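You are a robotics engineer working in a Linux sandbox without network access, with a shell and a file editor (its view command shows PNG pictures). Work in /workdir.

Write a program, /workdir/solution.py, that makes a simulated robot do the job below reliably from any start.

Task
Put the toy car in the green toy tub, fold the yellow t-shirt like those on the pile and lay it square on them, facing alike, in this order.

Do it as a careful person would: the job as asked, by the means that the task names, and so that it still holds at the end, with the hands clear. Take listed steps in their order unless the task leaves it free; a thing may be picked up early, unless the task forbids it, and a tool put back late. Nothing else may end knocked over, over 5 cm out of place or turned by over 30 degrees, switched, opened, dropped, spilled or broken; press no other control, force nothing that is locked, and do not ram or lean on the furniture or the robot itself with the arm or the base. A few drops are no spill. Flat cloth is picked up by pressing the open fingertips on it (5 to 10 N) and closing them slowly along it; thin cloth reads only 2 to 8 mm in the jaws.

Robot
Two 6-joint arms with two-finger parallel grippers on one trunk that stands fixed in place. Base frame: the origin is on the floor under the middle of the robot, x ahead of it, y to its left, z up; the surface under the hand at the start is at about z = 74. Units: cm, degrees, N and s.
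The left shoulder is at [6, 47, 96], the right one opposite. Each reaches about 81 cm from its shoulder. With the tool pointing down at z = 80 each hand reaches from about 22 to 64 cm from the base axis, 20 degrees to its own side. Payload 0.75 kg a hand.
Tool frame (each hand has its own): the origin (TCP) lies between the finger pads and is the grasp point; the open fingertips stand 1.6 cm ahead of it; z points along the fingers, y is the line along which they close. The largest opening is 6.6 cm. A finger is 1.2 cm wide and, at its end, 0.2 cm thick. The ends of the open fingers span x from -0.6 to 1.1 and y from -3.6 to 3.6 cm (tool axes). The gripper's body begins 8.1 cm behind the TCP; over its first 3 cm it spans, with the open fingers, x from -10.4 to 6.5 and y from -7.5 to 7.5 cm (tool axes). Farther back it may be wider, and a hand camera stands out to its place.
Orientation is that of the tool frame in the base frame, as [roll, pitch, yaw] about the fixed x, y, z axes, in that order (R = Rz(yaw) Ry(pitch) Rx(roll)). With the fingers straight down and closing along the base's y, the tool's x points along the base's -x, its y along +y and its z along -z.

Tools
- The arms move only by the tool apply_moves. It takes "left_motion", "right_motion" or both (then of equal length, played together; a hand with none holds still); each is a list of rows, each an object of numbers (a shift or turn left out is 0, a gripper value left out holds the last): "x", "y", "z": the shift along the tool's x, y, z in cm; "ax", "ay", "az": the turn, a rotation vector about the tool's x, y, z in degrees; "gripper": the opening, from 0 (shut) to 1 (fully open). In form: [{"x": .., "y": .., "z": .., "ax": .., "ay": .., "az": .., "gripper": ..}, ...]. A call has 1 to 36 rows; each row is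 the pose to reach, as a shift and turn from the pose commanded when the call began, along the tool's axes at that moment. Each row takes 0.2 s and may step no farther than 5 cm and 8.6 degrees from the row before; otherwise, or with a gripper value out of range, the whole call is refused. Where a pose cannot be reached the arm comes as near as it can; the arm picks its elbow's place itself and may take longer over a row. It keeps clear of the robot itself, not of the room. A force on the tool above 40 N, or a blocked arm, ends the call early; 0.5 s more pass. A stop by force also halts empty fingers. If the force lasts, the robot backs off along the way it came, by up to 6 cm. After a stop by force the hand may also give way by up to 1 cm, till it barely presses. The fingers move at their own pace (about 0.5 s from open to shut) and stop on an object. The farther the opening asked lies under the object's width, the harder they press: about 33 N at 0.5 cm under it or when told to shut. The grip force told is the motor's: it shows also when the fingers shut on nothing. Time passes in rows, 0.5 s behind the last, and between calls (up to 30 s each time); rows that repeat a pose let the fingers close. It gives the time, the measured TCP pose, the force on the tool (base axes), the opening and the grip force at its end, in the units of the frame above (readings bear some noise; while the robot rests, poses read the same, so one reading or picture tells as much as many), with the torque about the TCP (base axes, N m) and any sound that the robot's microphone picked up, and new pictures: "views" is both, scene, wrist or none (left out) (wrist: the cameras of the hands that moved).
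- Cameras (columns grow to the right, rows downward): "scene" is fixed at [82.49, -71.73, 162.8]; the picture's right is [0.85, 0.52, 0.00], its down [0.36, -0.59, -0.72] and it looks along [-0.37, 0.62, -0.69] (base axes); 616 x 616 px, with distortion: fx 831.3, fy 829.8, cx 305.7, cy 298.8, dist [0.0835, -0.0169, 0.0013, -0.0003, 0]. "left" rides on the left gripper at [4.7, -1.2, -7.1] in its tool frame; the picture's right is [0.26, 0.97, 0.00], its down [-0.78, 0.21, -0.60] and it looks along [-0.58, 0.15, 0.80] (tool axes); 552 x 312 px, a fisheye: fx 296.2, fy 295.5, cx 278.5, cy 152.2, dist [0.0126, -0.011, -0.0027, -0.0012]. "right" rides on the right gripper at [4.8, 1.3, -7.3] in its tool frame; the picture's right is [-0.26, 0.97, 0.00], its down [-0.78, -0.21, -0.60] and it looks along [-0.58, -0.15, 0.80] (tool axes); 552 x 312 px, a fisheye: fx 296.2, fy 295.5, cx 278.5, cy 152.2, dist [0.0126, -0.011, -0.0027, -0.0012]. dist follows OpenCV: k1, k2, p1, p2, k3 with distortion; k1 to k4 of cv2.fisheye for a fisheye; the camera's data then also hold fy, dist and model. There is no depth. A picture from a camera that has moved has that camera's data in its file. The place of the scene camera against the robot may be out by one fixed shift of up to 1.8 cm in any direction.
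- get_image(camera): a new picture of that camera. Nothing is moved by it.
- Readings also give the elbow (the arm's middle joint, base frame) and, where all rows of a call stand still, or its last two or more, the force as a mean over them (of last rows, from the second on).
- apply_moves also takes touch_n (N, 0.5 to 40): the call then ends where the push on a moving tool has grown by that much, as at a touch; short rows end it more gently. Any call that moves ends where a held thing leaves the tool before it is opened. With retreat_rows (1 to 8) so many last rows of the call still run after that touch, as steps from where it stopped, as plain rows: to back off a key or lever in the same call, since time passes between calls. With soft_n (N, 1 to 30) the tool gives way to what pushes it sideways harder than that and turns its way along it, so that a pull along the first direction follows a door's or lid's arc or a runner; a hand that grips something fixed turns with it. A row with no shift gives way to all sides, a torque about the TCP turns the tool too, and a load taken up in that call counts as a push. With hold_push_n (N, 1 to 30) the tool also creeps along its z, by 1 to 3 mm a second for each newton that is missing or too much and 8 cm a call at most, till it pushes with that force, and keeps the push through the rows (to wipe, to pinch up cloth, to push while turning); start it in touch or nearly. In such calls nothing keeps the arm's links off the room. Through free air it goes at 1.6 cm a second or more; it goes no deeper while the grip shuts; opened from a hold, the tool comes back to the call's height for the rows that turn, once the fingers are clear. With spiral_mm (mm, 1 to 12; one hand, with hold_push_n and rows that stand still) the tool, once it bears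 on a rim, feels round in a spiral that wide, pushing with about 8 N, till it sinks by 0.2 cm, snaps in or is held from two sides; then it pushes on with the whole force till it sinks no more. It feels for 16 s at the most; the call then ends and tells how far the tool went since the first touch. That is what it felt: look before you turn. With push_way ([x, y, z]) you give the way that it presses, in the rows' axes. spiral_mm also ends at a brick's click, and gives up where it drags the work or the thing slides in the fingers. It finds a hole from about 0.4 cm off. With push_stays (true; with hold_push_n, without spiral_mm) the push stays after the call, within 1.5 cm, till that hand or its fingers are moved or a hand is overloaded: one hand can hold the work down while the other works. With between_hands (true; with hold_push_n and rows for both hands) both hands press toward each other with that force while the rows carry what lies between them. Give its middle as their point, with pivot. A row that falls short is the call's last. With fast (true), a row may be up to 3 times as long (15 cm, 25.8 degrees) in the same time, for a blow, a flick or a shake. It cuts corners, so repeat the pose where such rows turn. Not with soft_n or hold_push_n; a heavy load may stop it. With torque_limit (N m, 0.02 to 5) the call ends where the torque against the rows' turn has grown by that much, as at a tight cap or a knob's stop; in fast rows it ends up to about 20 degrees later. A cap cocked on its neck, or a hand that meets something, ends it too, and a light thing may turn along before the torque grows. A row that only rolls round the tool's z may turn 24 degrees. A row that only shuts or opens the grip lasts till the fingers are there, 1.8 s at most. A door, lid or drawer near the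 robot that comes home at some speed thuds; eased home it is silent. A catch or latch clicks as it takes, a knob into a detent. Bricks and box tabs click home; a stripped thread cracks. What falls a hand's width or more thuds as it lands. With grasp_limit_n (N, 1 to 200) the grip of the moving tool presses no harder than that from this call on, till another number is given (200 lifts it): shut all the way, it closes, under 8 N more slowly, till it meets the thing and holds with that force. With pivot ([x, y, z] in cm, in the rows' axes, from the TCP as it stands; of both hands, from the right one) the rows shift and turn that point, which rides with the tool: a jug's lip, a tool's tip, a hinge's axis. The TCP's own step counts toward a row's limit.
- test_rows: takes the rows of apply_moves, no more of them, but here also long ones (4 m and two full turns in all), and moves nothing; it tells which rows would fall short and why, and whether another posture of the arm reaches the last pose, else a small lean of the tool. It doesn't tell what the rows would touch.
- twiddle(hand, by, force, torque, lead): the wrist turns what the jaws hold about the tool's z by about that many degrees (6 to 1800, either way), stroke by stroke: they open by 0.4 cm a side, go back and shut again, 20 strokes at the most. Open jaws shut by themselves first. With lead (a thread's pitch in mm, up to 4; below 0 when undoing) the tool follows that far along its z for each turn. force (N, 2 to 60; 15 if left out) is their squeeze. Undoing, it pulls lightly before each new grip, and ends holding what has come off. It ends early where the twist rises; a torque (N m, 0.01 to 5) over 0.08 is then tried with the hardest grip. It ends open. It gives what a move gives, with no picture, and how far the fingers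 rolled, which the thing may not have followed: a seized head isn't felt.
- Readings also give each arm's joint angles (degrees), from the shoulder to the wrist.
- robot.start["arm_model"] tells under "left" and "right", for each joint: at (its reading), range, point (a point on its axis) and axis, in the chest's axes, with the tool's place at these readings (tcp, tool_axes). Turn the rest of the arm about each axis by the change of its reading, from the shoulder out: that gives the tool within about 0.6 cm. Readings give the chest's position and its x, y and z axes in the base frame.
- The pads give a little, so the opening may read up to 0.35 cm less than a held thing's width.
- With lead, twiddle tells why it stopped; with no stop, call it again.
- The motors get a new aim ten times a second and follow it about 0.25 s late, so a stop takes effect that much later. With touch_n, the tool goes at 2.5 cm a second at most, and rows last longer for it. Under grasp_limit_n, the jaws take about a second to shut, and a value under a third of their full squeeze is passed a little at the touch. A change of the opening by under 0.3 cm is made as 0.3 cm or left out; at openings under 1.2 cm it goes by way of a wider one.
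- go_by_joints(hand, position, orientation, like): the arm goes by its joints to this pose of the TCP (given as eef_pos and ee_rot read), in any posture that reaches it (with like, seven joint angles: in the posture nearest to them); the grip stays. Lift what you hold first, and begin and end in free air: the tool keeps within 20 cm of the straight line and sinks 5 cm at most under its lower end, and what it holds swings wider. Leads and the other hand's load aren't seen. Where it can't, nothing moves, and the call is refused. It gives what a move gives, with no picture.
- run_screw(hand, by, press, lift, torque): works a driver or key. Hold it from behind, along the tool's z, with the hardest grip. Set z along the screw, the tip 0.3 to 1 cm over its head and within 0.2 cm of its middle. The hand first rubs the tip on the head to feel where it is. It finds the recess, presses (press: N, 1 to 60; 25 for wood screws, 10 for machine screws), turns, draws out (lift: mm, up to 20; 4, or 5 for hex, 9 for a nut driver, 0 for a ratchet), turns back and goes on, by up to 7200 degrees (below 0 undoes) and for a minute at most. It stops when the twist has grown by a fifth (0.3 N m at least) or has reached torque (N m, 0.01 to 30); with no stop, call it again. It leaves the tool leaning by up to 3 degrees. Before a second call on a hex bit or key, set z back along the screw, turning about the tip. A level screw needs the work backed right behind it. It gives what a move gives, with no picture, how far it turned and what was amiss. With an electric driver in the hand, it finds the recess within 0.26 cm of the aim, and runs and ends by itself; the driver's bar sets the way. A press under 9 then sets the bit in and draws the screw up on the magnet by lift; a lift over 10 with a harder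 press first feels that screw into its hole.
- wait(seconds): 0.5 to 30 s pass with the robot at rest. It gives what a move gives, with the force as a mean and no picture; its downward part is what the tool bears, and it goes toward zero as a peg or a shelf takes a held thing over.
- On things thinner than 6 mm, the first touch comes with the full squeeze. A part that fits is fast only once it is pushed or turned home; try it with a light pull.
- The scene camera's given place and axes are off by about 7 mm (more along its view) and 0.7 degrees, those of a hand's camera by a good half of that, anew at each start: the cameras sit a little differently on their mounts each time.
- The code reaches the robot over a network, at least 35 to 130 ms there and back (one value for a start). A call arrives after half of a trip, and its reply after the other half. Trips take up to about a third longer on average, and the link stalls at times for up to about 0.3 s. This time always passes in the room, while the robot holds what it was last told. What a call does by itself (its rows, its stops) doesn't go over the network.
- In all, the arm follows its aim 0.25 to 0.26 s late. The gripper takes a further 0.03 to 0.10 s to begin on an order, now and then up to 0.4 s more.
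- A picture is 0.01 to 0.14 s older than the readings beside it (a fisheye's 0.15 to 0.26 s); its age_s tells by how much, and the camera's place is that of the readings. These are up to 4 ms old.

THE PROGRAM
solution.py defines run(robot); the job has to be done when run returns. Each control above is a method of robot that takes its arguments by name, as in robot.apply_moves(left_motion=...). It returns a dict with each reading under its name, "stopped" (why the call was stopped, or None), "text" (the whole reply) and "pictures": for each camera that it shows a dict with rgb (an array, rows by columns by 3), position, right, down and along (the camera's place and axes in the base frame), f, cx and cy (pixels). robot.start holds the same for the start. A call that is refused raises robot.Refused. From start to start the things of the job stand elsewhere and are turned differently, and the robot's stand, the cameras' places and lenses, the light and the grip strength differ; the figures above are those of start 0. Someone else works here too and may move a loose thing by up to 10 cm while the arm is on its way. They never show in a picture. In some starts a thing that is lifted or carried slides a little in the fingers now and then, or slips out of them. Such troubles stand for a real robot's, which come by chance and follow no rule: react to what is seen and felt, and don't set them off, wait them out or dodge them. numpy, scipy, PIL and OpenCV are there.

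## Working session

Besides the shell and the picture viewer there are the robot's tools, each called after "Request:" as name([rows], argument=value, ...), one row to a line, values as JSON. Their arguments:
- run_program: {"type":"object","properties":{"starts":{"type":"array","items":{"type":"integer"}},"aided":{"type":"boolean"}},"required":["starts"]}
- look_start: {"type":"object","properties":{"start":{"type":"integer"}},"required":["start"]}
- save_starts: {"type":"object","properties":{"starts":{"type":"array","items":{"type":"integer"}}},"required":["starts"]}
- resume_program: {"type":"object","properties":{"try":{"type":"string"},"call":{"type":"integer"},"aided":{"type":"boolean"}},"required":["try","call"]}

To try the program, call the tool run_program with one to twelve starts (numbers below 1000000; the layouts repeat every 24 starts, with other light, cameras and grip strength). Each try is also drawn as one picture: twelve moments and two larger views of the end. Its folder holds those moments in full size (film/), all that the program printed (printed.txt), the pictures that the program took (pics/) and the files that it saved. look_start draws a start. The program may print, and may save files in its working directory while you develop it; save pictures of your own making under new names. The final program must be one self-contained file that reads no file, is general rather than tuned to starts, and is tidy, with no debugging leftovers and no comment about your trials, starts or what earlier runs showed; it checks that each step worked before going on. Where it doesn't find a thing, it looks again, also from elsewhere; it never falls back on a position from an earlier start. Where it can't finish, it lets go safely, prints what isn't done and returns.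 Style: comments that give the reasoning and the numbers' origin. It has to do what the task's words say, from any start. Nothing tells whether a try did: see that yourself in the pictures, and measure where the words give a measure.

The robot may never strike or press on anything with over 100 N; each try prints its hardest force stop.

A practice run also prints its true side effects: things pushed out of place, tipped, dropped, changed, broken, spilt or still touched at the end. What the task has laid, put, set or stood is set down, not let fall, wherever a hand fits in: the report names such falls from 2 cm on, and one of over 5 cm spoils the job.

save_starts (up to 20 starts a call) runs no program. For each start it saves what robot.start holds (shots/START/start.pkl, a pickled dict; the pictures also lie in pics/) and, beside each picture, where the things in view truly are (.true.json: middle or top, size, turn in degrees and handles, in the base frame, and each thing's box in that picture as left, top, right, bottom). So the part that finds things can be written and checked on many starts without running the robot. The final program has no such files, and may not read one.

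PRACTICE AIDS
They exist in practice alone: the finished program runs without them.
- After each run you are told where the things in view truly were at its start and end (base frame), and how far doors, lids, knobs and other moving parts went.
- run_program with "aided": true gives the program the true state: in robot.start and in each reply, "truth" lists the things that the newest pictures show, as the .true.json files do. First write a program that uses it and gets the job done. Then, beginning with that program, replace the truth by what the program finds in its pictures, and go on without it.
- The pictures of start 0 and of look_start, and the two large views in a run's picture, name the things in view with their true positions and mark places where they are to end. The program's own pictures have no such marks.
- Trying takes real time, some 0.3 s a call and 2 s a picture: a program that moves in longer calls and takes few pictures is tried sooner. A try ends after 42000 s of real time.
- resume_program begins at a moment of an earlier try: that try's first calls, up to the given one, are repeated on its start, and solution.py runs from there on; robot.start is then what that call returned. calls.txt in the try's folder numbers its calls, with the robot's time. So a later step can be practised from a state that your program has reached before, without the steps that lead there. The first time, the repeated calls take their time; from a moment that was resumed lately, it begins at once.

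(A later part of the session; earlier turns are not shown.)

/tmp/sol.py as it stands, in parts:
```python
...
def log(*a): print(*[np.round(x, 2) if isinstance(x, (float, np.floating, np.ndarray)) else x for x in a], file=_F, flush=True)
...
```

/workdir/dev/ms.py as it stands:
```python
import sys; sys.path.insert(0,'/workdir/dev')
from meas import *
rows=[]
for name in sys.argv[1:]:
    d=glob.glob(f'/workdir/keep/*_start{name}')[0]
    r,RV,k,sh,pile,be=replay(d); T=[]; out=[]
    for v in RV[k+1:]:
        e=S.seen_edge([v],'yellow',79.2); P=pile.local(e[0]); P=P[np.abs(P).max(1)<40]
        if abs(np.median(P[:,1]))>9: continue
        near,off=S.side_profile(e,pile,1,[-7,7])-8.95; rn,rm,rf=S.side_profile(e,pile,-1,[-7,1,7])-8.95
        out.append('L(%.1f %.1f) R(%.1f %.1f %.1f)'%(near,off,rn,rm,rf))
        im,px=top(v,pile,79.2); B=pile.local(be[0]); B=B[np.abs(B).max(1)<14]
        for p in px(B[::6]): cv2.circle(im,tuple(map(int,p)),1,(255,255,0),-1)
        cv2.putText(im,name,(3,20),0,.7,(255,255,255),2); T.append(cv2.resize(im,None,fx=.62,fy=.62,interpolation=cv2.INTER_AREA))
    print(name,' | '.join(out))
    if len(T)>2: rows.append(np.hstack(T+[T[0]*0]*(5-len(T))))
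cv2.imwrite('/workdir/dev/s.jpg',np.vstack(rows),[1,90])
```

Request:
run_program(starts=[312,317,318,319,322,323,324,326,329,331,333,334])

```text
start 312: the program ran to its end; ended at 280 s after 153 calls; force stops 0; side effects: none; picture: runs/076_start312/film.png
truly, at the start (base frame, cm): toy car middle [36.4, 4.7, 76.2], turned 9.0 degrees; toy tub top [56.8, 14.3, 74.4], turned -116.0 degrees; yellow t-shirt middle [53.1, -23.9, 74.2], its own corners (two of the hem, then the upper outer ends) [[32.2, -43.3, 74.2], [28.1, -10.2, 74.2], [61.4, 2.5, 74.3], [67.6, -47.6, 74.3]], the middle of its top edge [73.2, -21.5, 74.2], 100% lying open; green toy tub middle [56.8, 14.3, 76.2], turned -116.0 degrees
truly, at the end (base frame, cm): toy car middle [56.6, 14.1, 76.6], turned 66.0 degrees; toy tub top [56.8, 14.3, 74.4], turned -116.0 degrees; yellow t-shirt middle [47.6, -65.9, 79.5], its own corners (two of the hem, then the upper outer ends) [[56.5, -69.3, 78.7], [49.8, -67.2, 79.0], [54.1, -61.5, 78.9], [51.3, -71.7, 80.1]], the middle of its top edge [58.2, -69.9, 78.3], 27% lying open; folded blue t-shirt middle [47.9, -66.8, 77.1], turned -109.0 degrees; folded red t-shirt middle [48.8, -66.6, 75.0], turned -111.0 degrees; green toy tub middle [56.8, 14.3, 76.2], turned -116.0 degrees
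The shirt is folded to 21.7 x 18.8 cm and lies within 1.4 cm of the pile's edges.

start 317: the program ran to its end; ended at 369 s after 190 calls; force stops 0; side effects: none; picture: runs/076_start317/film.png
truly, at the start (base frame, cm): toy car middle [46.3, 12.7, 76.2], turned -65.0 degrees; toy tub top [64.2, 23.7, 74.4], turned -94.0 degrees; yellow t-shirt middle [58.1, -18.9, 74.2], its own corners (two of the hem, then the upper outer ends) [[37.2, -38.3, 74.2], [33.1, -5.2, 74.2], [66.4, 7.5, 74.3], [72.6, -42.6, 74.3]], the middle of its top edge [78.2, -16.5, 74.2], 100% lying open; green toy tub middle [64.2, 23.7, 76.2], turned -94.0 degrees
truly, at the end (base frame, cm): toy car middle [63.6, 23.6, 76.6], turned -81.0 degrees; toy tub top [63.3, 23.9, 74.4], turned -91.0 degrees; yellow t-shirt middle [50.1, -63.3, 79.5], its own corners (two of the hem, then the upper outer ends) [[58.5, -61.0, 78.9], [55.3, -62.5, 79.1], [52.9, -56.8, 79.8], [56.6, -63.5, 79.9]], the middle of its top edge [61.4, -59.8, 78.2], 27% lying open; folded blue t-shirt middle [50.6, -63.3, 77.1], turned -72.0 degrees; folded red t-shirt middle [51.5, -62.2, 75.0], turned -75.0 degrees; green toy tub middle [63.3, 23.9, 76.2], turned -91.0 degrees
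The shirt is folded to 22.6 x 18.5 cm and lies within 1.8 cm of the pile's edges.

start 318: the program ran to its end; ended at 305 s after 157 calls; force stops 0; side effects: none; picture: runs/076_start318/film.png
truly, at the start (base frame, cm): toy car middle [37.2, 13.2, 76.2], turned 60.0 degrees; toy tub top [49.0, -1.8, 74.4], turned -93.0 degrees; yellow t-shirt middle [58.8, -28.1, 74.2], its own corners (two of the hem, then the upper outer ends) [[37.8, -47.4, 74.2], [33.8, -14.4, 74.2], [67.2, -1.7, 74.3], [73.2, -51.8, 74.3]], the middle of its top edge [78.9, -25.7, 74.2], 100% lying open; green toy tub middle [49.0, -1.8, 76.2], turned -93.0 degrees; folded blue t-shirt middle [51.7, -72.1, 77.1], turned -83.0 degrees; folded red t-shirt middle [52.9, -71.2, 75.0], turned -86.0 degrees
truly, at the end (base frame, cm): toy car middle [48.7, -1.2, 76.6], turned 84.0 degrees; toy tub top [49.0, -1.8, 74.4], turned -93.0 degrees; yellow t-shirt middle [51.5, -72.3, 79.5], its own corners (two of the hem, then the upper outer ends) [[59.5, -68.3, 79.1], [60.3, -73.0, 78.9], [55.1, -66.4, 79.5], [58.7, -71.1, 79.6]], the middle of its top edge [62.6, -70.1, 78.3], 27% lying open
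The shirt is folded to 22.1 x 19.8 cm and lies within 1.4 cm of the pile's edges.

start 319: the program ran to its end; ended at 322 s after 177 calls; force stops 0; side effects: none; picture: runs/076_start319/film.png
truly, at the start (base frame, cm): toy car middle [36.6, 20.1, 76.2], turned 141.0 degrees; toy tub top [49.7, 20.3, 74.4], turned -97.0 degrees; yellow t-shirt middle [58.1, -18.9, 74.2], its own corners (two of the hem, then the upper outer ends) [[37.2, -38.3, 74.2], [33.1, -5.2, 74.2], [66.4, 7.6, 74.3], [72.6, -42.5, 74.3]], the middle of its top edge [78.2, -16.4, 74.2], 100% lying open; green toy tub middle [49.7, 20.3, 76.2], turned -97.0 degrees
truly, at the end (base frame, cm): toy car middle [49.7, 19.9, 76.6], turned -96.0 degrees; toy tub top [49.7, 20.3, 74.4], turned -97.0 degrees; yellow t-shirt middle [56.9, -56.1, 79.5], its own corners (two of the hem, then the upper outer ends) [[65.3, -57.4, 79.2], [61.0, -58.2, 79.0], [61.4, -52.3, 79.3], [63.1, -59.2, 79.7]], the middle of its top edge [68.5, -54.8, 78.3], 28% lying open; green toy tub middle [49.7, 20.3, 76.2], turned -97.0 degrees; folded blue t-shirt middle [58.3, -56.0, 77.1], turned -85.0 degrees; folded red t-shirt middle [59.5, -55.3, 75.0], turned -88.0 degrees
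The shirt is folded to 22.5 x 19.2 cm and lies within 1.1 cm of the pile's edges.

start 322: the program ran to its end; ended at 290 s after 155 calls; force stops 0; side effects: none; picture: runs/076_start322/film.png
truly, at the start (base frame, cm): toy car middle [38.5, 15.0, 76.2], turned -146.0 degrees; toy tub top [54.1, 12.2, 74.4], turned -96.0 degrees; yellow t-shirt middle [59.9, -24.9, 74.2], its own corners (two of the hem, then the upper outer ends) [[38.7, -44.0, 74.2], [35.1, -10.9, 74.2], [68.6, 1.4, 74.3], [74.1, -48.8, 74.3]], the middle of its top edge [80.1, -22.7, 74.2], 100% lying open; green toy tub middle [54.1, 12.2, 76.2], turned -96.0 degrees
truly, at the end (base frame, cm): toy car middle [53.8, 12.2, 76.6], turned -96.0 degrees; toy tub top [54.1, 12.2, 74.4], turned -96.0 degrees; yellow t-shirt middle [46.0, -67.6, 79.5], its own corners (two of the hem, then the upper outer ends) [[55.8, -66.7, 79.0], [54.3, -70.1, 78.5], [50.6, -62.4, 79.2], [51.8, -70.4, 80.4]], the middle of its top edge [57.1, -68.1, 78.3], 26% lying open; folded blue t-shirt middle [46.7, -67.0, 77.1], turned -95.0 degrees; folded red t-shirt middle [47.7, -67.2, 75.0], turned -98.0 degrees; green toy tub middle [54.1, 12.2, 76.2], turned -96.0 degrees
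The shirt is folded to 22.0 x 18.0 cm and lies within 1.0 cm of the pile's edges.

start 323: the program ran to its end; ended at 302 s after 155 calls; force stops 0; side effects: none; picture: runs/076_start323/film.png
truly, at the start (base frame, cm): toy car middle [41.1, -6.3, 76.2], turned 83.0 degrees; toy tub top [55.3, 9.3, 74.4], turned -56.0 degrees; yellow t-shirt middle [47.3, -30.1, 74.2], its own corners (two of the hem, then the upper outer ends) [[26.1, -49.2, 74.2], [22.5, -16.0, 74.2], [56.1, -3.8, 74.3], [61.4, -54.0, 74.3]], the middle of its top edge [67.5, -28.0, 74.2], 100% lying open; green toy tub middle [55.3, 9.3, 76.2], turned -56.0 degrees; folded blue t-shirt middle [48.4, -73.4, 77.1], turned -63.0 degrees; folded red t-shirt middle [49.1, -73.0, 75.0], turned -65.0 degrees
truly, at the end (base frame, cm): toy car middle [54.8, 9.1, 76.6], turned 123.0 degrees; toy tub top [55.3, 9.4, 74.4], turned -56.0 degrees; yellow t-shirt middle [48.8, -73.2, 79.7], its own corners (two of the hem, then the upper outer ends) [[57.7, -72.7, 78.8], [57.6, -75.6, 78.3], [52.0, -67.5, 79.3], [54.5, -73.8, 80.7]], the middle of its top edge [57.7, -67.0, 78.9], 27% lying open; green toy tub middle [55.3, 9.4, 76.2], turned -56.0 degrees
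Not done: laying the folded shirt square on the pile (it is folded to 20.3 x 20.7 cm and lies within 1.8 cm of the pile's edges)

start 324: the program ran to its end; ended at 355 s after 195 calls; force stops 0; side effects: none; picture: runs/076_start324/film.png
truly, at the start (base frame, cm): toy car middle [36.8, 17.9, 76.2], turned -102.0 degrees; toy tub top [49.9, 28.8, 74.4], turned -71.0 degrees; yellow t-shirt middle [48.1, -13.9, 74.2], its own corners (two of the hem, then the upper outer ends) [[27.2, -33.3, 74.2], [23.1, -0.2, 74.2], [56.4, 12.5, 74.3], [62.6, -37.6, 74.3]], the middle of its top edge [68.2, -11.5, 74.2], 100% lying open; green toy tub middle [49.9, 28.8, 76.2], turned -71.0 degrees
truly, at the end (base frame, cm): toy car middle [50.1, 28.5, 76.6], turned -71.0 degrees; toy tub top [49.9, 28.8, 74.4], turned -71.0 degrees; yellow t-shirt middle [38.4, -51.4, 79.6], its own corners (two of the hem, then the upper outer ends) [[46.6, -54.8, 78.6], [43.3, -57.5, 78.3], [44.3, -47.9, 79.2], [42.9, -55.9, 80.0]], the middle of its top edge [49.1, -55.7, 78.3], 28% lying open; folded blue t-shirt middle [40.0, -51.6, 77.1], turned -111.0 degrees; folded red t-shirt middle [40.9, -51.2, 75.0], turned -114.0 degrees; green toy tub middle [49.9, 28.8, 76.2], turned -71.0 degrees
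The shirt is folded to 22.7 x 20.0 cm and lies within 1.6 cm of the pile's edges.

start 326: the program ran to its end; ended at 322 s after 160 calls; force stops 0; side effects: none; picture: runs/076_start326/film.png
truly, at the start (base frame, cm): toy car middle [33.0, 9.9, 76.2], turned 150.0 degrees; toy tub top [46.3, 10.5, 74.4], turned -102.0 degrees; yellow t-shirt middle [58.0, -24.0, 74.2], its own corners (two of the hem, then the upper outer ends) [[36.9, -43.2, 74.2], [33.1, -10.2, 74.2], [66.5, 2.4, 74.3], [72.3, -47.8, 74.3]], the middle of its top edge [78.2, -21.7, 74.2], 100% lying open; green toy tub middle [46.3, 10.5, 76.2], turned -102.0 degrees
truly, at the end (base frame, cm): toy car middle [45.7, 10.0, 76.6], turned 80.0 degrees; toy tub top [46.3, 10.5, 74.4], turned -102.0 degrees; yellow t-shirt middle [49.7, -61.9, 79.5], its own corners (two of the hem, then the upper outer ends) [[57.5, -58.7, 79.0], [57.4, -64.6, 78.5], [53.3, -55.6, 79.6], [56.3, -62.1, 80.1]], the middle of its top edge [60.7, -59.6, 78.5], 27% lying open; folded blue t-shirt middle [50.6, -61.8, 77.1], turned -78.0 degrees; green toy tub middle [46.3, 10.5, 76.2], turned -102.0 degrees; folded red t-shirt middle [51.7, -60.6, 75.0], turned -80.0 degrees
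The shirt is folded to 22.6 x 19.5 cm and lies within 1.5 cm of the pile's edges.

start 329: the program ran to its end; ended at 278 s after 146 calls; force stops 0; side effects: none; picture: runs/076_start329/film.png
truly, at the start (base frame, cm): toy car middle [36.5, 15.7, 76.2], turned 119.0 degrees; toy tub top [49.0, 10.8, 74.4], turned -87.0 degrees; yellow t-shirt middle [55.7, -24.0, 74.2], its own corners (two of the hem, then the upper outer ends) [[36.1, -44.6, 74.2], [29.9, -11.9, 74.2], [62.3, 3.0, 74.3], [71.7, -46.6, 74.3]], the middle of its top edge [75.6, -20.2, 74.2], 100% lying open; green toy tub middle [49.0, 10.8, 76.2], turned -87.0 degrees
truly, at the end (base frame, cm): toy car middle [48.7, 10.3, 76.6], turned 91.0 degrees; toy tub top [49.0, 10.8, 74.4], turned -87.0 degrees; yellow t-shirt middle [51.9, -63.7, 79.5], its own corners (two of the hem, then the upper outer ends) [[61.8, -63.2, 78.6], [60.3, -67.8, 79.2], [55.4, -59.0, 79.0], [57.1, -66.6, 80.2]], the middle of its top edge [63.1, -61.0, 78.4], 28% lying open; green toy tub middle [49.0, 10.8, 76.2], turned -87.0 degrees; folded blue t-shirt middle [52.7, -63.4, 77.1], turned -83.0 degrees; folded red t-shirt middle [53.9, -62.5, 75.0], turned -86.0 degrees
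Not done: laying the folded shirt square on the pile (it is folded to 22.0 x 20.6 cm and lies within 1.8 cm of the pile's edges)

start 331: the program ran to its end; ended at 283 s after 149 calls; force stops 0; side effects: none; picture: runs/076_start331/film.png
truly, at the start (base frame, cm): toy car middle [33.2, 13.9, 76.2], turned 155.0 degrees; toy tub top [56.4, 13.8, 74.4], turned -86.0 degrees; yellow t-shirt middle [54.5, -22.8, 74.2], its own corners (two of the hem, then the upper outer ends) [[33.4, -42.0, 74.2], [29.6, -8.9, 74.2], [63.1, 3.5, 74.3], [68.7, -46.6, 74.3]], the middle of its top edge [74.7, -20.6, 74.2], 100% lying open; green toy tub middle [56.4, 13.8, 76.2], turned -86.0 degrees
truly, at the end (base frame, cm): toy car middle [56.2, 13.8, 76.6], turned 96.0 degrees; toy tub top [56.4, 13.8, 74.4], turned -86.0 degrees; yellow t-shirt middle [43.9, -67.2, 79.6], its own corners (two of the hem, then the upper outer ends) [[52.1, -70.4, 78.8], [47.7, -69.3, 79.5], [49.5, -62.9, 79.5], [50.0, -71.0, 79.5]], the middle of its top edge [55.1, -69.6, 78.7], 27% lying open; folded blue t-shirt middle [45.2, -66.8, 77.1], turned -104.0 degrees; folded red t-shirt middle [46.2, -66.8, 75.0], turned -106.0 degrees; green toy tub middle [56.4, 13.8, 76.2], turned -86.0 degrees
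The shirt is folded to 23.0 x 18.8 cm and lies within 1.0 cm of the pile's edges.

start 333: the program ran to its end; ended at 303 s after 161 calls; force stops 0; side effects: none; picture: runs/076_start333/film.png
truly, at the start (base frame, cm): toy car middle [33.4, 9.0, 76.2], turned 15.0 degrees; toy tub top [48.9, 27.4, 74.4], turned -120.0 degrees; yellow t-shirt middle [48.1, -13.9, 74.2], its own corners (two of the hem, then the upper outer ends) [[27.2, -33.3, 74.2], [23.1, -0.2, 74.2], [56.4, 12.5, 74.3], [62.6, -37.6, 74.3]], the middle of its top edge [68.2, -11.5, 74.2], 100% lying open; green toy tub middle [48.9, 27.4, 76.2], turned -120.0 degrees; white washing basket middle [80.5, 31.0, 77.5], turned -86.0 degrees
truly, at the end (base frame, cm): toy car middle [49.0, 27.5, 76.6], turned 60.0 degrees; toy tub top [48.9, 27.4, 74.4], turned -120.0 degrees; yellow t-shirt middle [42.4, -55.5, 79.6], its own corners (two of the hem, then the upper outer ends) [[52.0, -52.1, 78.4], [51.2, -56.3, 78.3], [45.5, -48.9, 79.9], [47.8, -56.9, 80.2]], the middle of its top edge [52.3, -51.3, 79.3], 27% lying open; folded blue t-shirt middle [42.4, -55.0, 77.1], turned -71.0 degrees; green toy tub middle [48.9, 27.4, 76.2], turned -120.0 degrees; folded red t-shirt middle [43.3, -54.0, 75.0], turned -74.0 degrees
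Not done: laying the folded shirt square on the pile (it is folded to 21.5 x 20.9 cm and lies within 2.9 cm of the pile's edges)

start 334: the program ran to its end; ended at 311 s after 161 calls; force stops 0; side effects: none; picture: runs/076_start334/film.png
truly, at the start (base frame, cm): toy car middle [35.0, 0.7, 76.2], turned -21.0 degrees; toy tub top [57.2, 11.8, 74.4], turned -91.0 degrees; yellow t-shirt middle [53.1, -23.9, 74.2], its own corners (two of the hem, then the upper outer ends) [[32.2, -43.3, 74.2], [28.1, -10.2, 74.2], [61.4, 2.5, 74.3], [67.6, -47.6, 74.3]], the middle of its top edge [73.2, -21.5, 74.2], 100% lying open; green toy tub middle [57.2, 11.8, 76.2], turned -91.0 degrees
truly, at the end (base frame, cm): toy car middle [56.9, 11.3, 76.6], turned -91.0 degrees; toy tub top [57.2, 11.8, 74.4], turned -91.0 degrees; yellow t-shirt middle [49.4, -69.3, 79.6], its own corners (two of the hem, then the upper outer ends) [[59.4, -67.4, 78.5], [58.5, -71.3, 79.1], [53.1, -64.3, 79.3], [55.1, -73.0, 80.1]], the middle of its top edge [60.0, -66.1, 78.4], 27% lying open; green toy tub middle [57.2, 11.8, 76.2], turned -91.0 degrees; folded blue t-shirt middle [49.7, -69.2, 77.1], turned -77.0 degrees
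The shirt is folded to 22.0 x 19.6 cm and lies within 1.9 cm of the pile's edges.
```

```bash
cd /workdir; for d in runs/076_*; do [ -d keep/$(basename $d) ] || cp -r $d/pics keep/$(basename $d); done; python3 dev/ms.py 312 317 318 319 322 323 324 326 329 331 333 334; python3 dev/meas.py 076 >/dev/null; cp dev/s.jpg dev/s1.jpg; cat dev/hs.py; python3 dev/hs.py 076
```

```text
312 L(1.3 0.9) R(-1.6 -0.0 -1.3) | L(1.1 0.4) R(-1.6 0.0 -0.8)
317 L(0.3 0.5) R(-0.4 -0.1 -0.3) | L(0.0 -0.1) R(-0.2 0.2 0.5)
318 L(-0.1 1.6) R(-0.2 0.0 0.1) | L(-1.0 1.1) R(0.1 0.8 0.6)
319 L(1.1 1.2) R(-0.7 -0.0 -0.8) | L(0.7 0.8) R(-0.3 0.0 0.1) | L(0.6 0.6) R(-0.3 0.2 0.3)
322 L(-0.5 0.3) R(-0.4 0.6 0.4) | L(-1.0 -0.9) R(-0.1 0.7 0.9)
323 L(0.5 1.4) R(-1.7 -0.1 -0.1) | L(0.1 1.0) R(-0.6 0.7 1.0)
324 L(-0.0 1.6) R(-0.2 0.9 -0.7) | L(-0.5 1.4) R(-0.2 1.0 -0.1) | L(-1.3 0.6) R(0.1 1.4 1.0)
326 L(0.1 0.9) R(-0.6 0.7 -1.7) | L(-0.2 0.2) R(-0.4 1.2 -0.4)
329 L(0.3 1.4) R(-0.3 1.0 0.6) | L(0.0 1.0) R(-0.3 1.4 1.1)
331 L(-0.8 0.8) R(0.4 0.8 -0.4) | L(-1.1 -0.0) R(0.6 0.9 0.0)
333 L(0.3 1.0) R(-0.6 1.2 0.4) | L(0.2 0.4) R(-0.4 1.8 1.1)
334 L(0.3 0.1) R(-1.2 0.6 1.3) | L(0.0 -0.1) R(-0.9 0.6 1.6)
import sys; sys.path.insert(0,'/workdir/dev'); from meas import *
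run=sys.argv[1]; C=[]
for d in sorted(glob.glob(f'/workdir/keep/{run}_start*')):
    s=d.split('start')[1]
    if sys.argv[2:] and s not in sys.argv[2:]: continue
    r,RV,k,sh,pile,be=replay(d); st=None; pk=None
    for v in RV[5:k]:
        e=S.seen_edge([v],'yellow',74.5)
        if len(e[0])<200: continue
        fr,L,W=S.enclosing(e[0],sh.yaw)
        if L>40 and W<25: st=(v,fr); pk=None
        elif st and not pk and 18<L<30: pk=(v,fr)
    c=np.vstack([top(*st,74.5,(-24,24,-12,12),.09)[0],top(*pk,74.5,(-13,13,-12,12),.09)[0]]); cv2.putText(c,'%s x%.0f'%(s,st[1].at(-22,0)[0]),(3,20),0,.7,(255,255,255),2); C.append(c)
while len(C)<12: C.append(C[0]*0)
cv2.imwrite('/workdir/dev/s.jpg',np.vstack([np.hstack(C[:6]),np.hstack(C[6:])]),[1,92])
```

View /workdir/dev/s1.jpg

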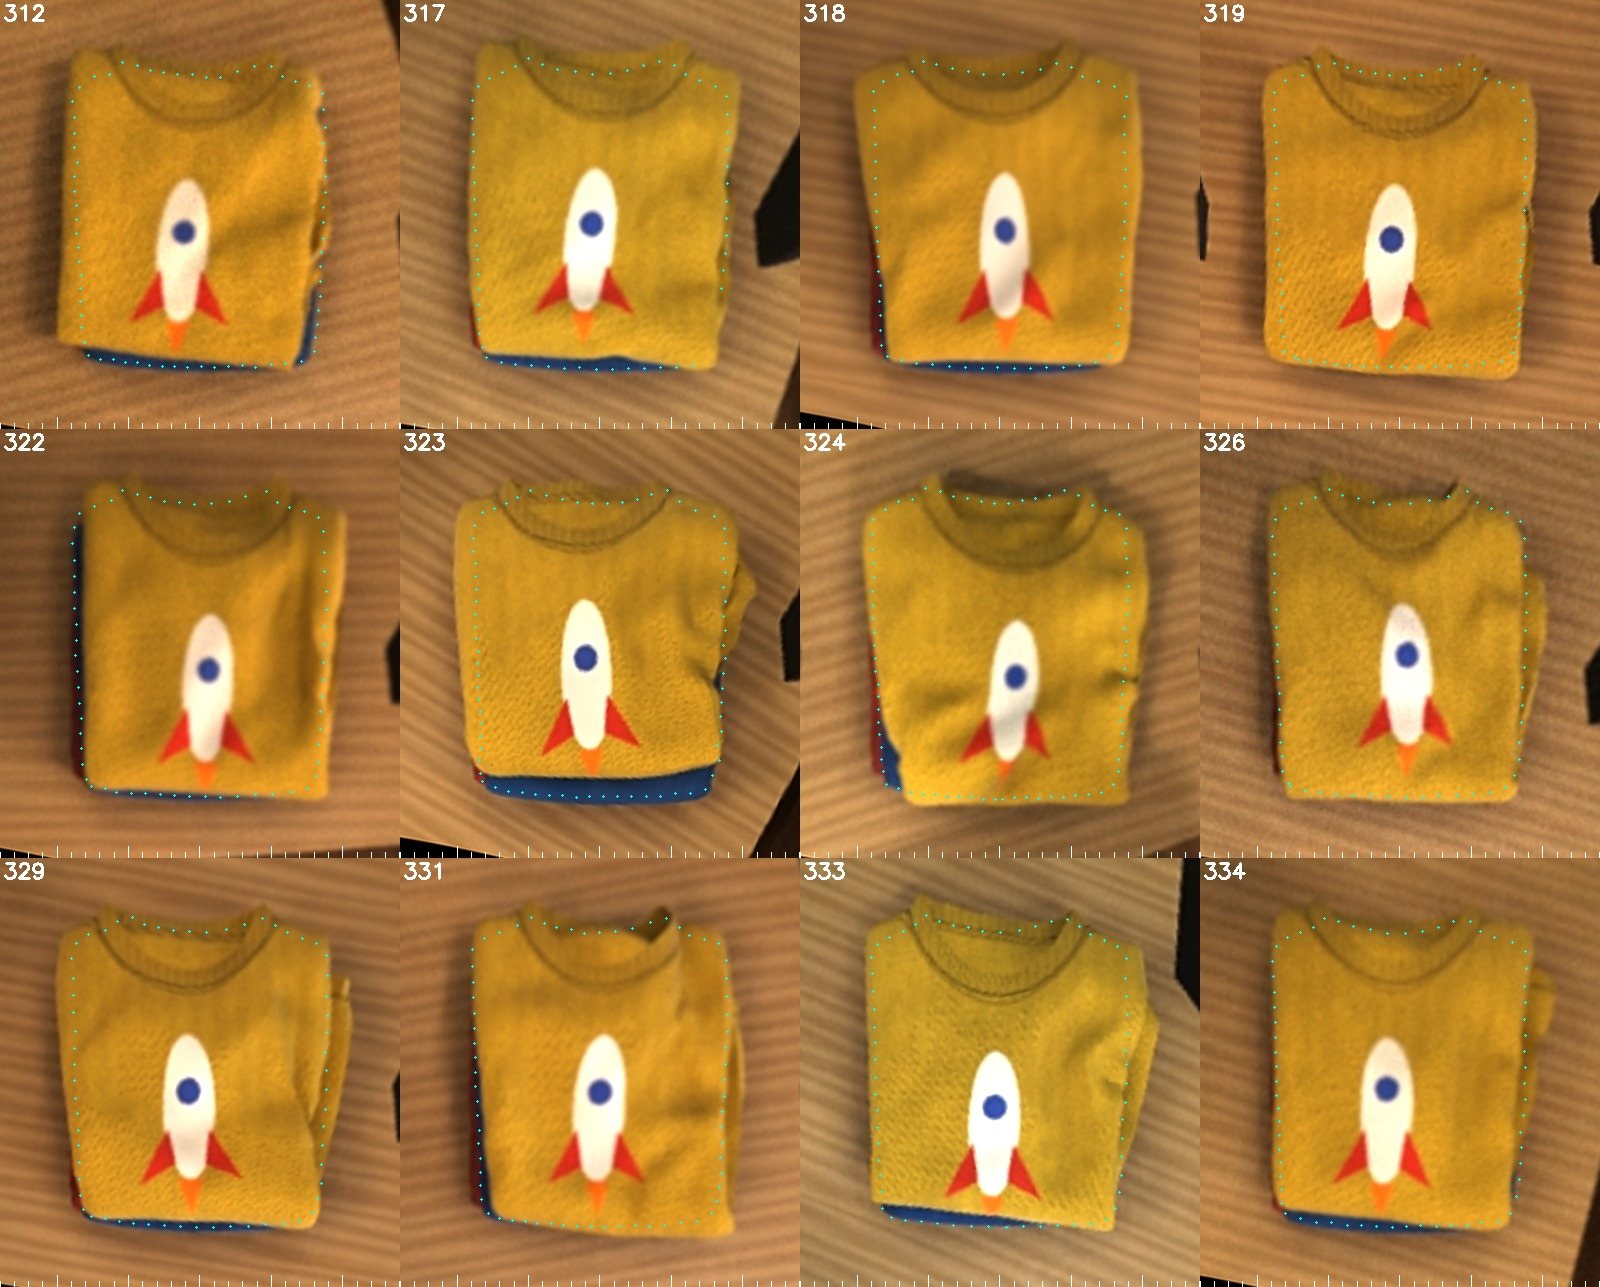

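View /workdir/dev/s.jpg

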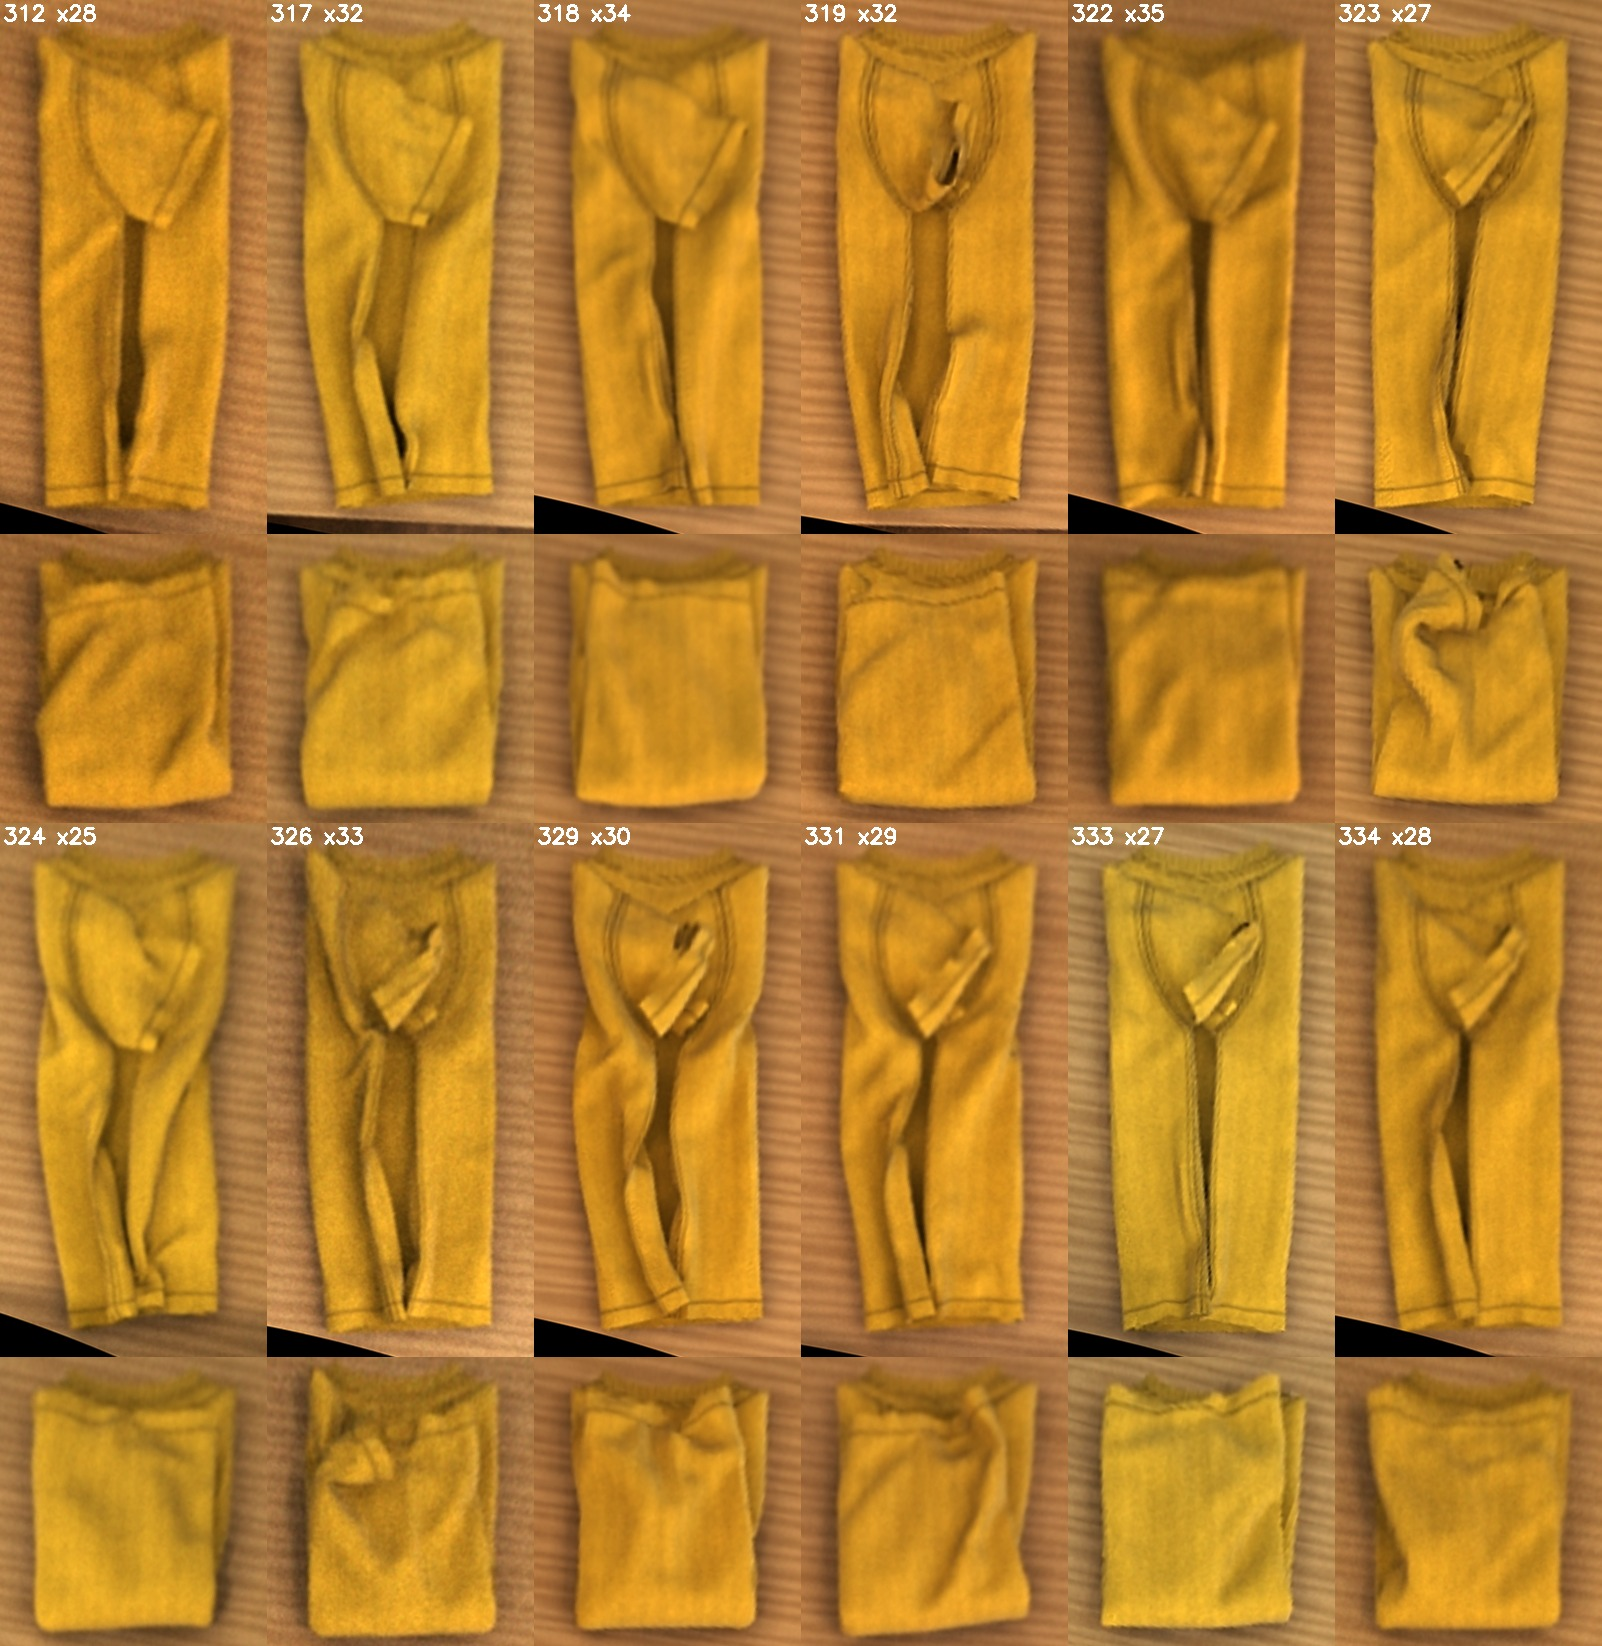

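```bash
cd /workdir && grep -n -A3 "^PACKET" runs/067_start275/log.txt | grep -v "TRUTH yellow" | cut -c1-170; grep -n "turn_hem" runs/067_start275/log.txt | cut -c1-130; cat > dev/hb.py <<'E'
import glob,re,sys,numpy as np,ast
R=[]
for f in sorted(sum([glob.glob(f'/workdir/runs/{r}_*/log.txt') for r in sys.argv[1:]],[])):
    L=open(f).read().split('\n'); st=[]; err=None; pin=None; res=[]; sc=[]; par=''
    for i,l in enumerate(L):
        if l.startswith('PARAMS'): par=l[7:]
        if l.startswith(('STRIP','PACKET')):
            t=[x for x in L[i+1:i+3] if 'TRUTH local' in x]
            if not t: continue
            neck=[float(x) for x in re.search(r'neck \[([^\]]*)\]',t[0])[1].split()]; own=np.array(ast.literal_eval(t[0].split('own ')[1]))
            laid=any(x.startswith('RESULT') for x in L[i+1:i+5])
            st.append(('laid' if laid else 'strip' if neck[0]>35 else 'packet',own[:2,1].mean()-neck[1],own[:2,1].mean()))
        if 'lead<turn_hem' in l: err=[float(x) for x in re.search(r'err \[([^\]]*)\]',l)[1].split()][1]
        if 'pinch<fold_hem' in l: pin=i
        if l.startswith('PINCH'): sc.append(float(l.split()[1]))
        if l.startswith('RESULT'): res.append(l)
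    g=lambda k,j: ([x[1] for x in st if x[0]==k] or [np.nan])[j]
    if not res or not st: continue
    w=float(re.search(r'size [\d.]+ ([\d.]+)',res[0])[1])
    row=[g('strip',-1),err,g('packet',0),g('packet',-1),g('laid',0),g('laid',-1),w,sc[-1]]; R.append(row)
    print(f.split('/')[3],' '.join('%5.1f'%x for x in row[:-1]),row[-1],par[:60])
R=np.array(R,float); print('strip lagY packet0 packetN laid0 laidN width'); print(np.nanmedian(R,0).round(2),np.nanstd(R,0).round(2)); ok=np.isfinite(R).all(1); print(np.corrcoef(R[ok].T).round(2))
E
python3 dev/hb.py 058 067
```

```text
170:PACKET [ 56.85 -29.67] 5.48 size 22.85 17.07
172-  TRUTH local neck [10.33  0.29] own [[7.3, 0.1], [7.4, 2.1], [2.8, -4.8], [4.5, 3.2]]
173-share outside blue 0.0
--
184:PACKET [ 37.43 -52.52] 26.33 size 23.33 16.96
186-  TRUTH local neck [10.45  0.21] own [[6.8, 0.0], [7.0, 1.9], [2.8, -4.8], [4.4, 3.2]]
187-share outside blue 0.0
--
215:PACKET [ 49.44 -74.3 ] 25.83 size 21.38 18.97
217-  TRUTH local neck [10.41  0.96] own [[8.4, -0.2], [7.7, -3.8], [4.0, 4.7], [5.0, -2.7]]
218-RESULT [ 0.66 -1.21] size 21.38 18.97 [-1.31 -1.33 -1.32 -1.2  -1.12] [0.02 0.98 1.52 1.84 1.87]
157:119 lead<turn_hem r 237.7 [ 56.5 -29.9  82.2] err [-0.3  0.1  0.3] F [-16.2, -4.4, 0.5] op 0.56 16.5  
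158:120 lead<turn_hem r 239.4 [ 59.8 -29.7  76.5] err [-0.2  0.3  0.4] F [-14.9, -4.6, 3.7] op 0.56 16.5  
159:121 turn_hem<fold_hem r 240.8 [ 61.  -29.6  76.4] err [-0.1  0.2 -0.3] F [8.0, 2.6, -0.7] op 2.97 0.5  
161:122 turn_hem<fold_hem r 243.6 [ 66.8 -29.3  81.2] err [-0.4  0.  -1.4] F [13.1, 3.5, -4.6] op 2.97 0.0  
058_start144   0.5   0.6   0.2   0.1   0.7   2.3  17.2 0.88 {'hw': 5.4, 'hd': 7.6, 'hy': 0, 'hb': 0, 'D': 24, 'ga': 11.6
058_start145   0.8   0.7   1.5   1.5  -2.7  -2.0  18.2 0.63 {'hw': 5.4, 'hd': 7.6, 'hy': 0, 'hb': 0, 'D': 24, 'ga': 11.6
058_start147   0.8   0.0  -2.7  -2.6   1.6   2.1  19.1 0.65 {'hw': 5.4, 'hd': 7.6, 'hy': 0, 'hb': 0, 'D': 24, 'ga': 11.6
058_start150  -2.1   0.4  -1.6  -1.6  -0.1   0.1  19.0 0.67 {'hw': 5.4, 'hd': 7.6, 'hy': 0, 'hb': 0, 'D': 24, 'ga': 11.6
058_start153  -0.7   0.3   0.1   0.1  -0.8  -0.8  18.7 0.7 {'hw': 5.4, 'hd': 7.6, 'hy': 0, 'hb': 0, 'D': 24, 'ga': 11.6
058_start156  -0.1   0.1   1.3   1.3  -2.6  -2.2  17.5 0.82 {'hw': 5.4, 'hd': 7.6, 'hy': 0, 'hb': 0, 'D': 24, 'ga': 11.6
058_start161   1.2   0.6   2.0   2.2  -5.2  -4.3  19.0 0.76 {'hw': 5.4, 'hd': 7.6, 'hy': 0, 'hb': 0, 'D': 24, 'ga': 11.6
058_start162  -0.3   0.6  -0.1  -0.2  -0.4   1.1  18.6 0.53 {'hw': 5.4, 'hd': 7.6, 'hy': 0, 'hb': 0, 'D': 24, 'ga': 11.6
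058_start163   1.0   0.6  -0.1  -0.0  -0.2   1.0  18.6 0.74 {'hw': 5.4, 'hd': 7.6, 'hy': 0, 'hb': 0, 'D': 24, 'ga': 11.6
058_start164   1.2   0.2   0.1   0.2  -2.8  -1.8  19.2 0.64 {'hw': 5.4, 'hd': 7.6, 'hy': 0, 'hb': 0, 'D': 24, 'ga': 11.6
058_start165  -0.4   0.7   0.3   0.1  -0.8  -0.3  19.4 0.62 {'hw': 5.4, 'hd': 7.6, 'hy': 0, 'hb': 0, 'D': 24, 'ga': 11.6
058_start167   3.7   0.1   2.8   3.0  -3.5  -1.8  18.0 0.61 {'hw': 5.4, 'hd': 7.6, 'hy': 0, 'hb': 0, 'D': 24, 'ga': 11.6
067_start264   3.5   0.6  -0.4  -0.8  -4.2  -3.1  20.6 0.6 {'plies': 20}
067_start265  -1.5   0.3  -0.8  -0.9   0.9   1.4  18.1 0.6 {'plies': 6}
067_start268  -0.9   0.1  -0.1  -0.1  -0.9  -0.4  18.3 0.72 {'plies': 20}
067_start269  -1.6   0.6  -0.4  -0.4  -0.8  -0.1  18.7 0.74 {'plies': 6}
067_start271   2.8   0.4   2.6   2.1  -5.2  -4.9  21.7 0.78 {'plies': 20}
067_start273  -0.5   0.2   0.4   0.5  -2.0  -1.5  19.3 0.7 {'plies': 20}
067_start274  -0.6   0.7   0.9   0.7  -1.6  -0.0  19.7 0.67 {'plies': 20}
067_start275   0.1   0.3   0.7   0.7  -3.0  -3.0  19.0 0.66 {'plies': 6}
067_start277  -0.9   0.5  -0.2  -0.2  -1.0  -0.5  19.1 0.65 {'plies': 6}
067_start278  -0.6   0.2   1.4   1.3  -1.9  -1.6  19.6 0.67 {'plies': 20}
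067_start281   0.3   0.4   0.7   0.7  -2.1  -1.6  19.7 0.6 {'plies': 6}
067_start286   0.6   0.1   1.8   1.4  -1.7  -1.1  20.1 0.6 {'plies': 20}
strip lagY packet0 packetN laid0 laidN width
[ 0.03  0.4   0.26  0.15 -1.64 -0.96 18.99  0.66] [1.45 0.22 1.23 1.21 1.73 1.8  0.95 0.08]
[[ 1.   -0.05  0.47  0.45 -0.63 -0.5   0.32 -0.04]
 [-0.05  1.    0.02 -0.   -0.06  0.03  0.05  0.03]
 [ 0.47  0.02  1.    0.99 -0.74 -0.67  0.18  0.14]
 [ 0.45 -0.    0.99  1.   -0.73 -0.66  0.08  0.16]
 [-0.63 -0.06 -0.74 -0.73  1.    0.96 -0.46 -0.06]
 [-0.5   0.03 -0.67 -0.66  0.96  1.   -0.51 -0.07]
 [ 0.32  0.05  0.18  0.08 -0.46 -0.51  1.   -0.26]
 [-0.04  0.03  0.14  0.16 -0.06 -0.07 -0.26  1.  ]]
```

```bash
cd /workdir && python3 dev/hb.py 056 | head -13; grep -h "hb" dev/src_05*/e_shirt.py dev/x/*.py | head -5 | cut -c1-200; for f in runs/059_*/log.txt runs/067_*/log.txt; do echo $(echo $f | cut -d/ -f2) $(grep -A1 "lift<scoop" $f | grep PINCH | cut -d' ' -f2 | tr '\n' ' ') "| low" $(grep -B2 "scoop<put_on_pile.* op 5\.[3-6]" $f | grep LOW | tr -d '[]' | awk '{print $3}' | tr '\n' ' ') "|" $(grep RESULT $f | head -1 | sed 's/.*size//'); done; cat runs/076_start333/calls.txt | grep -n get_image | tail -12 | tr '\n' ';'
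```

```text
056_start103   0.1   0.5   1.7   1.5  -2.3  -1.0  18.9 0.58 {'hw': 5, 'hy': 0, 'hb': 0, 'D': 24, 'ga': 11.6, 'a0': 11.3,
056_start106   1.1   0.5   1.9   1.9  -0.8  -0.6  18.0 0.7 {'hw': 5, 'hy': 0.8, 'hb': 0, 'D': 24, 'ga': 11.6, 'a0': 11.
056_start107  -1.6   0.5  -0.4  -0.5  -2.3  -2.0  19.3 0.54 {'hw': 5.8, 'hy': 0.8, 'hb': -0.5, 'D': 24, 'ga': 11.6, 'a0'
056_start108  -1.2   0.2  -1.4  -1.4   0.1   2.5  18.7 0.65 {'hw': 6.6, 'hy': 0.8, 'hb': -0.5, 'D': 24, 'ga': 11.6, 'a0'
056_start111  -0.9   0.6  -0.5  -0.6   0.0   2.4  18.8 0.61 {'hw': 5, 'hy': 0, 'hb': -0.5, 'D': 24, 'ga': 11.6, 'a0': 11
056_start114   1.5   0.6   3.4   3.3  -4.0  -2.7  20.0 0.66 {'hw': 5, 'hy': 0.8, 'hb': 0, 'D': 24, 'ga': 11.6, 'a0': 11.
056_start115  -1.0   0.2   1.3   1.4  -2.6  -1.5  20.5 0.89 {'hw': 6.6, 'hy': 0.8, 'hb': 0, 'D': 24, 'ga': 11.6, 'a0': 1
056_start118   0.8   0.5   0.3   0.2  -0.7   1.4  18.8 0.65 {'hw': 5.8, 'hy': 0.8, 'hb': -0.5, 'D': 24, 'ga': 11.6, 'a0'
056_start96  -0.4   0.3  -0.4  -0.1  -1.3   1.8  19.1 0.8 {'hw': 5.8, 'hy': 0, 'hb': 0, 'D': 24, 'ga': 11.6, 'a0': 11.
056_start97   1.8   0.5   2.8   2.8  -3.7  -2.4  17.6 0.65 {'hw': 5.8, 'hy': 0.8, 'hb': 0, 'D': 24, 'ga': 11.6, 'a0': 1
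056_start99  -1.0   0.4  -0.1  -0.1  -2.0   0.3  18.1 0.68 {'hw': 5.8, 'hy': 0.8, 'hb': -0.5, 'D': 24, 'ga': 11.6, 'a0'
strip lagY packet0 packetN laid0 laidN width
[-0.39  0.5   0.28  0.24 -1.97 -0.57 18.81  0.65] [1.14 0.14 1.46 1.45 1.32 1.86 0.81 0.09]
                self.turn_hem(strip.moved(0, P['hy'] + P['hb']), strip.local(start)[0], neck - P['hd'] - bite)
059_start168 0.64 | low | 21.36 20.17
059_start170 0.6 | low -1.05 | 21.08 18.57
059_start172 0.62 | low -1.29 | 22.86 17.89
059_start173 0.7 | low -0.85 | 21.36 19.8
059_start175 0.54 | low -1.34 | 21.46 20.59
059_start176 0.66 | low -0.91 | 21.73 19.03
059_start179 0.73 | low -1.31 | 21.5 20.02
059_start180 0.61 | low -0.61 | 22.11 18.45
059_start181 0.64 | low -0.5 | 21.72 18.73
059_start182 0.7 | low -0.89 | 22.0 18.66
059_start184 0.66 | low -0.93 | 21.9 18.47
059_start190 0.7 | low -0.81 | 21.88 19.84
067_start264 0.33 0.6 | low -0.72 -1.71 | 23.03 20.6 [2.7 2.48 1.9 1.77 1.47] [-1.34 -0.36 0.38 0.38 -4.32]
067_start265 0.6 | low -1.14 | 21.28 18.09 [ 0.05 -0.07 -0.2 -0.14 -0.09] [-1.34 -0.63 -0.23 0.05 -0.24]
067_start268 0.72 | low -1.18 | 21.1 18.33 [-0.94 -0.43 -0.2 -0.02 0.1 ] [-0.8 -0.57 0.03 0.25 -0.55]
067_start269 0.74 | low -0.93 | 22.22 18.7 [-0.05 0.07 0.34 0.47 0.43] [-0.06 0.11 0.11 0.16 -0.3 ]
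067_start271 0.78 | low -1.41 | 20.99 21.7 [-0.35 -0.09 0.13 0.22 0.05] [-0.4 0.36 3.24 1.09 -3.68]
067_start273 0.7 | low -0.7 | 21.47 19.26 [-1.2 -0.91 -0.59 -0.17 0.24] [0.38 0.63 0.83 1.08 0.44]
067_start274 0.67 | low -0.86 | 22.31 19.67 [-0.07 0.34 0.91 1.33 1.71] [-0.66 -0.08 -0.07 -0.14 -0.27]
067_start275 0.66 | low -1.15 | 21.38 18.97 [-1.31 -1.33 -1.32 -1.2 -1.12] [0.02 0.98 1.52 1.84 1.87]
067_start277 0.65 | low -0.85 | 22.0 19.1 [-1.11 -0.43 -0.12 0.02 0.33] [0.27 0.55 0.79 0.77 0.63]
067_start278 0.67 | low -0.68 | 21.06 19.64 [-0.16 0.04 0.34 0.62 0.74] [-1.15 -0.25 0.28 0.89 0.15]
067_start281 0.6 | low -0.86 | 21.6 19.72 [-0.06 0.14 0.38 0.6 0.81] [-0.27 0.1 0.27 0.74 0.93]
067_start286 0.6 | low -0.71 | 21.64 20.14 [0.11 0.35 0.69 0.9 1.06] [0.09 0.34 0.28 1.14 0.57]
98:98 185.6 s get_image;106:106 200.2 s get_image;117:117 229.1 s get_image;118:118 229.1 s get_image;119:119 229.2 s get_image;121:121 232.9 s get_image;123:123 236.1 s get_image;124:124 236.1 s get_image;132:132 253.9 s get_image;133:133 253.9 s get_image;152:152 288.2 s get_image;159:159 299.8 s get_image;
```

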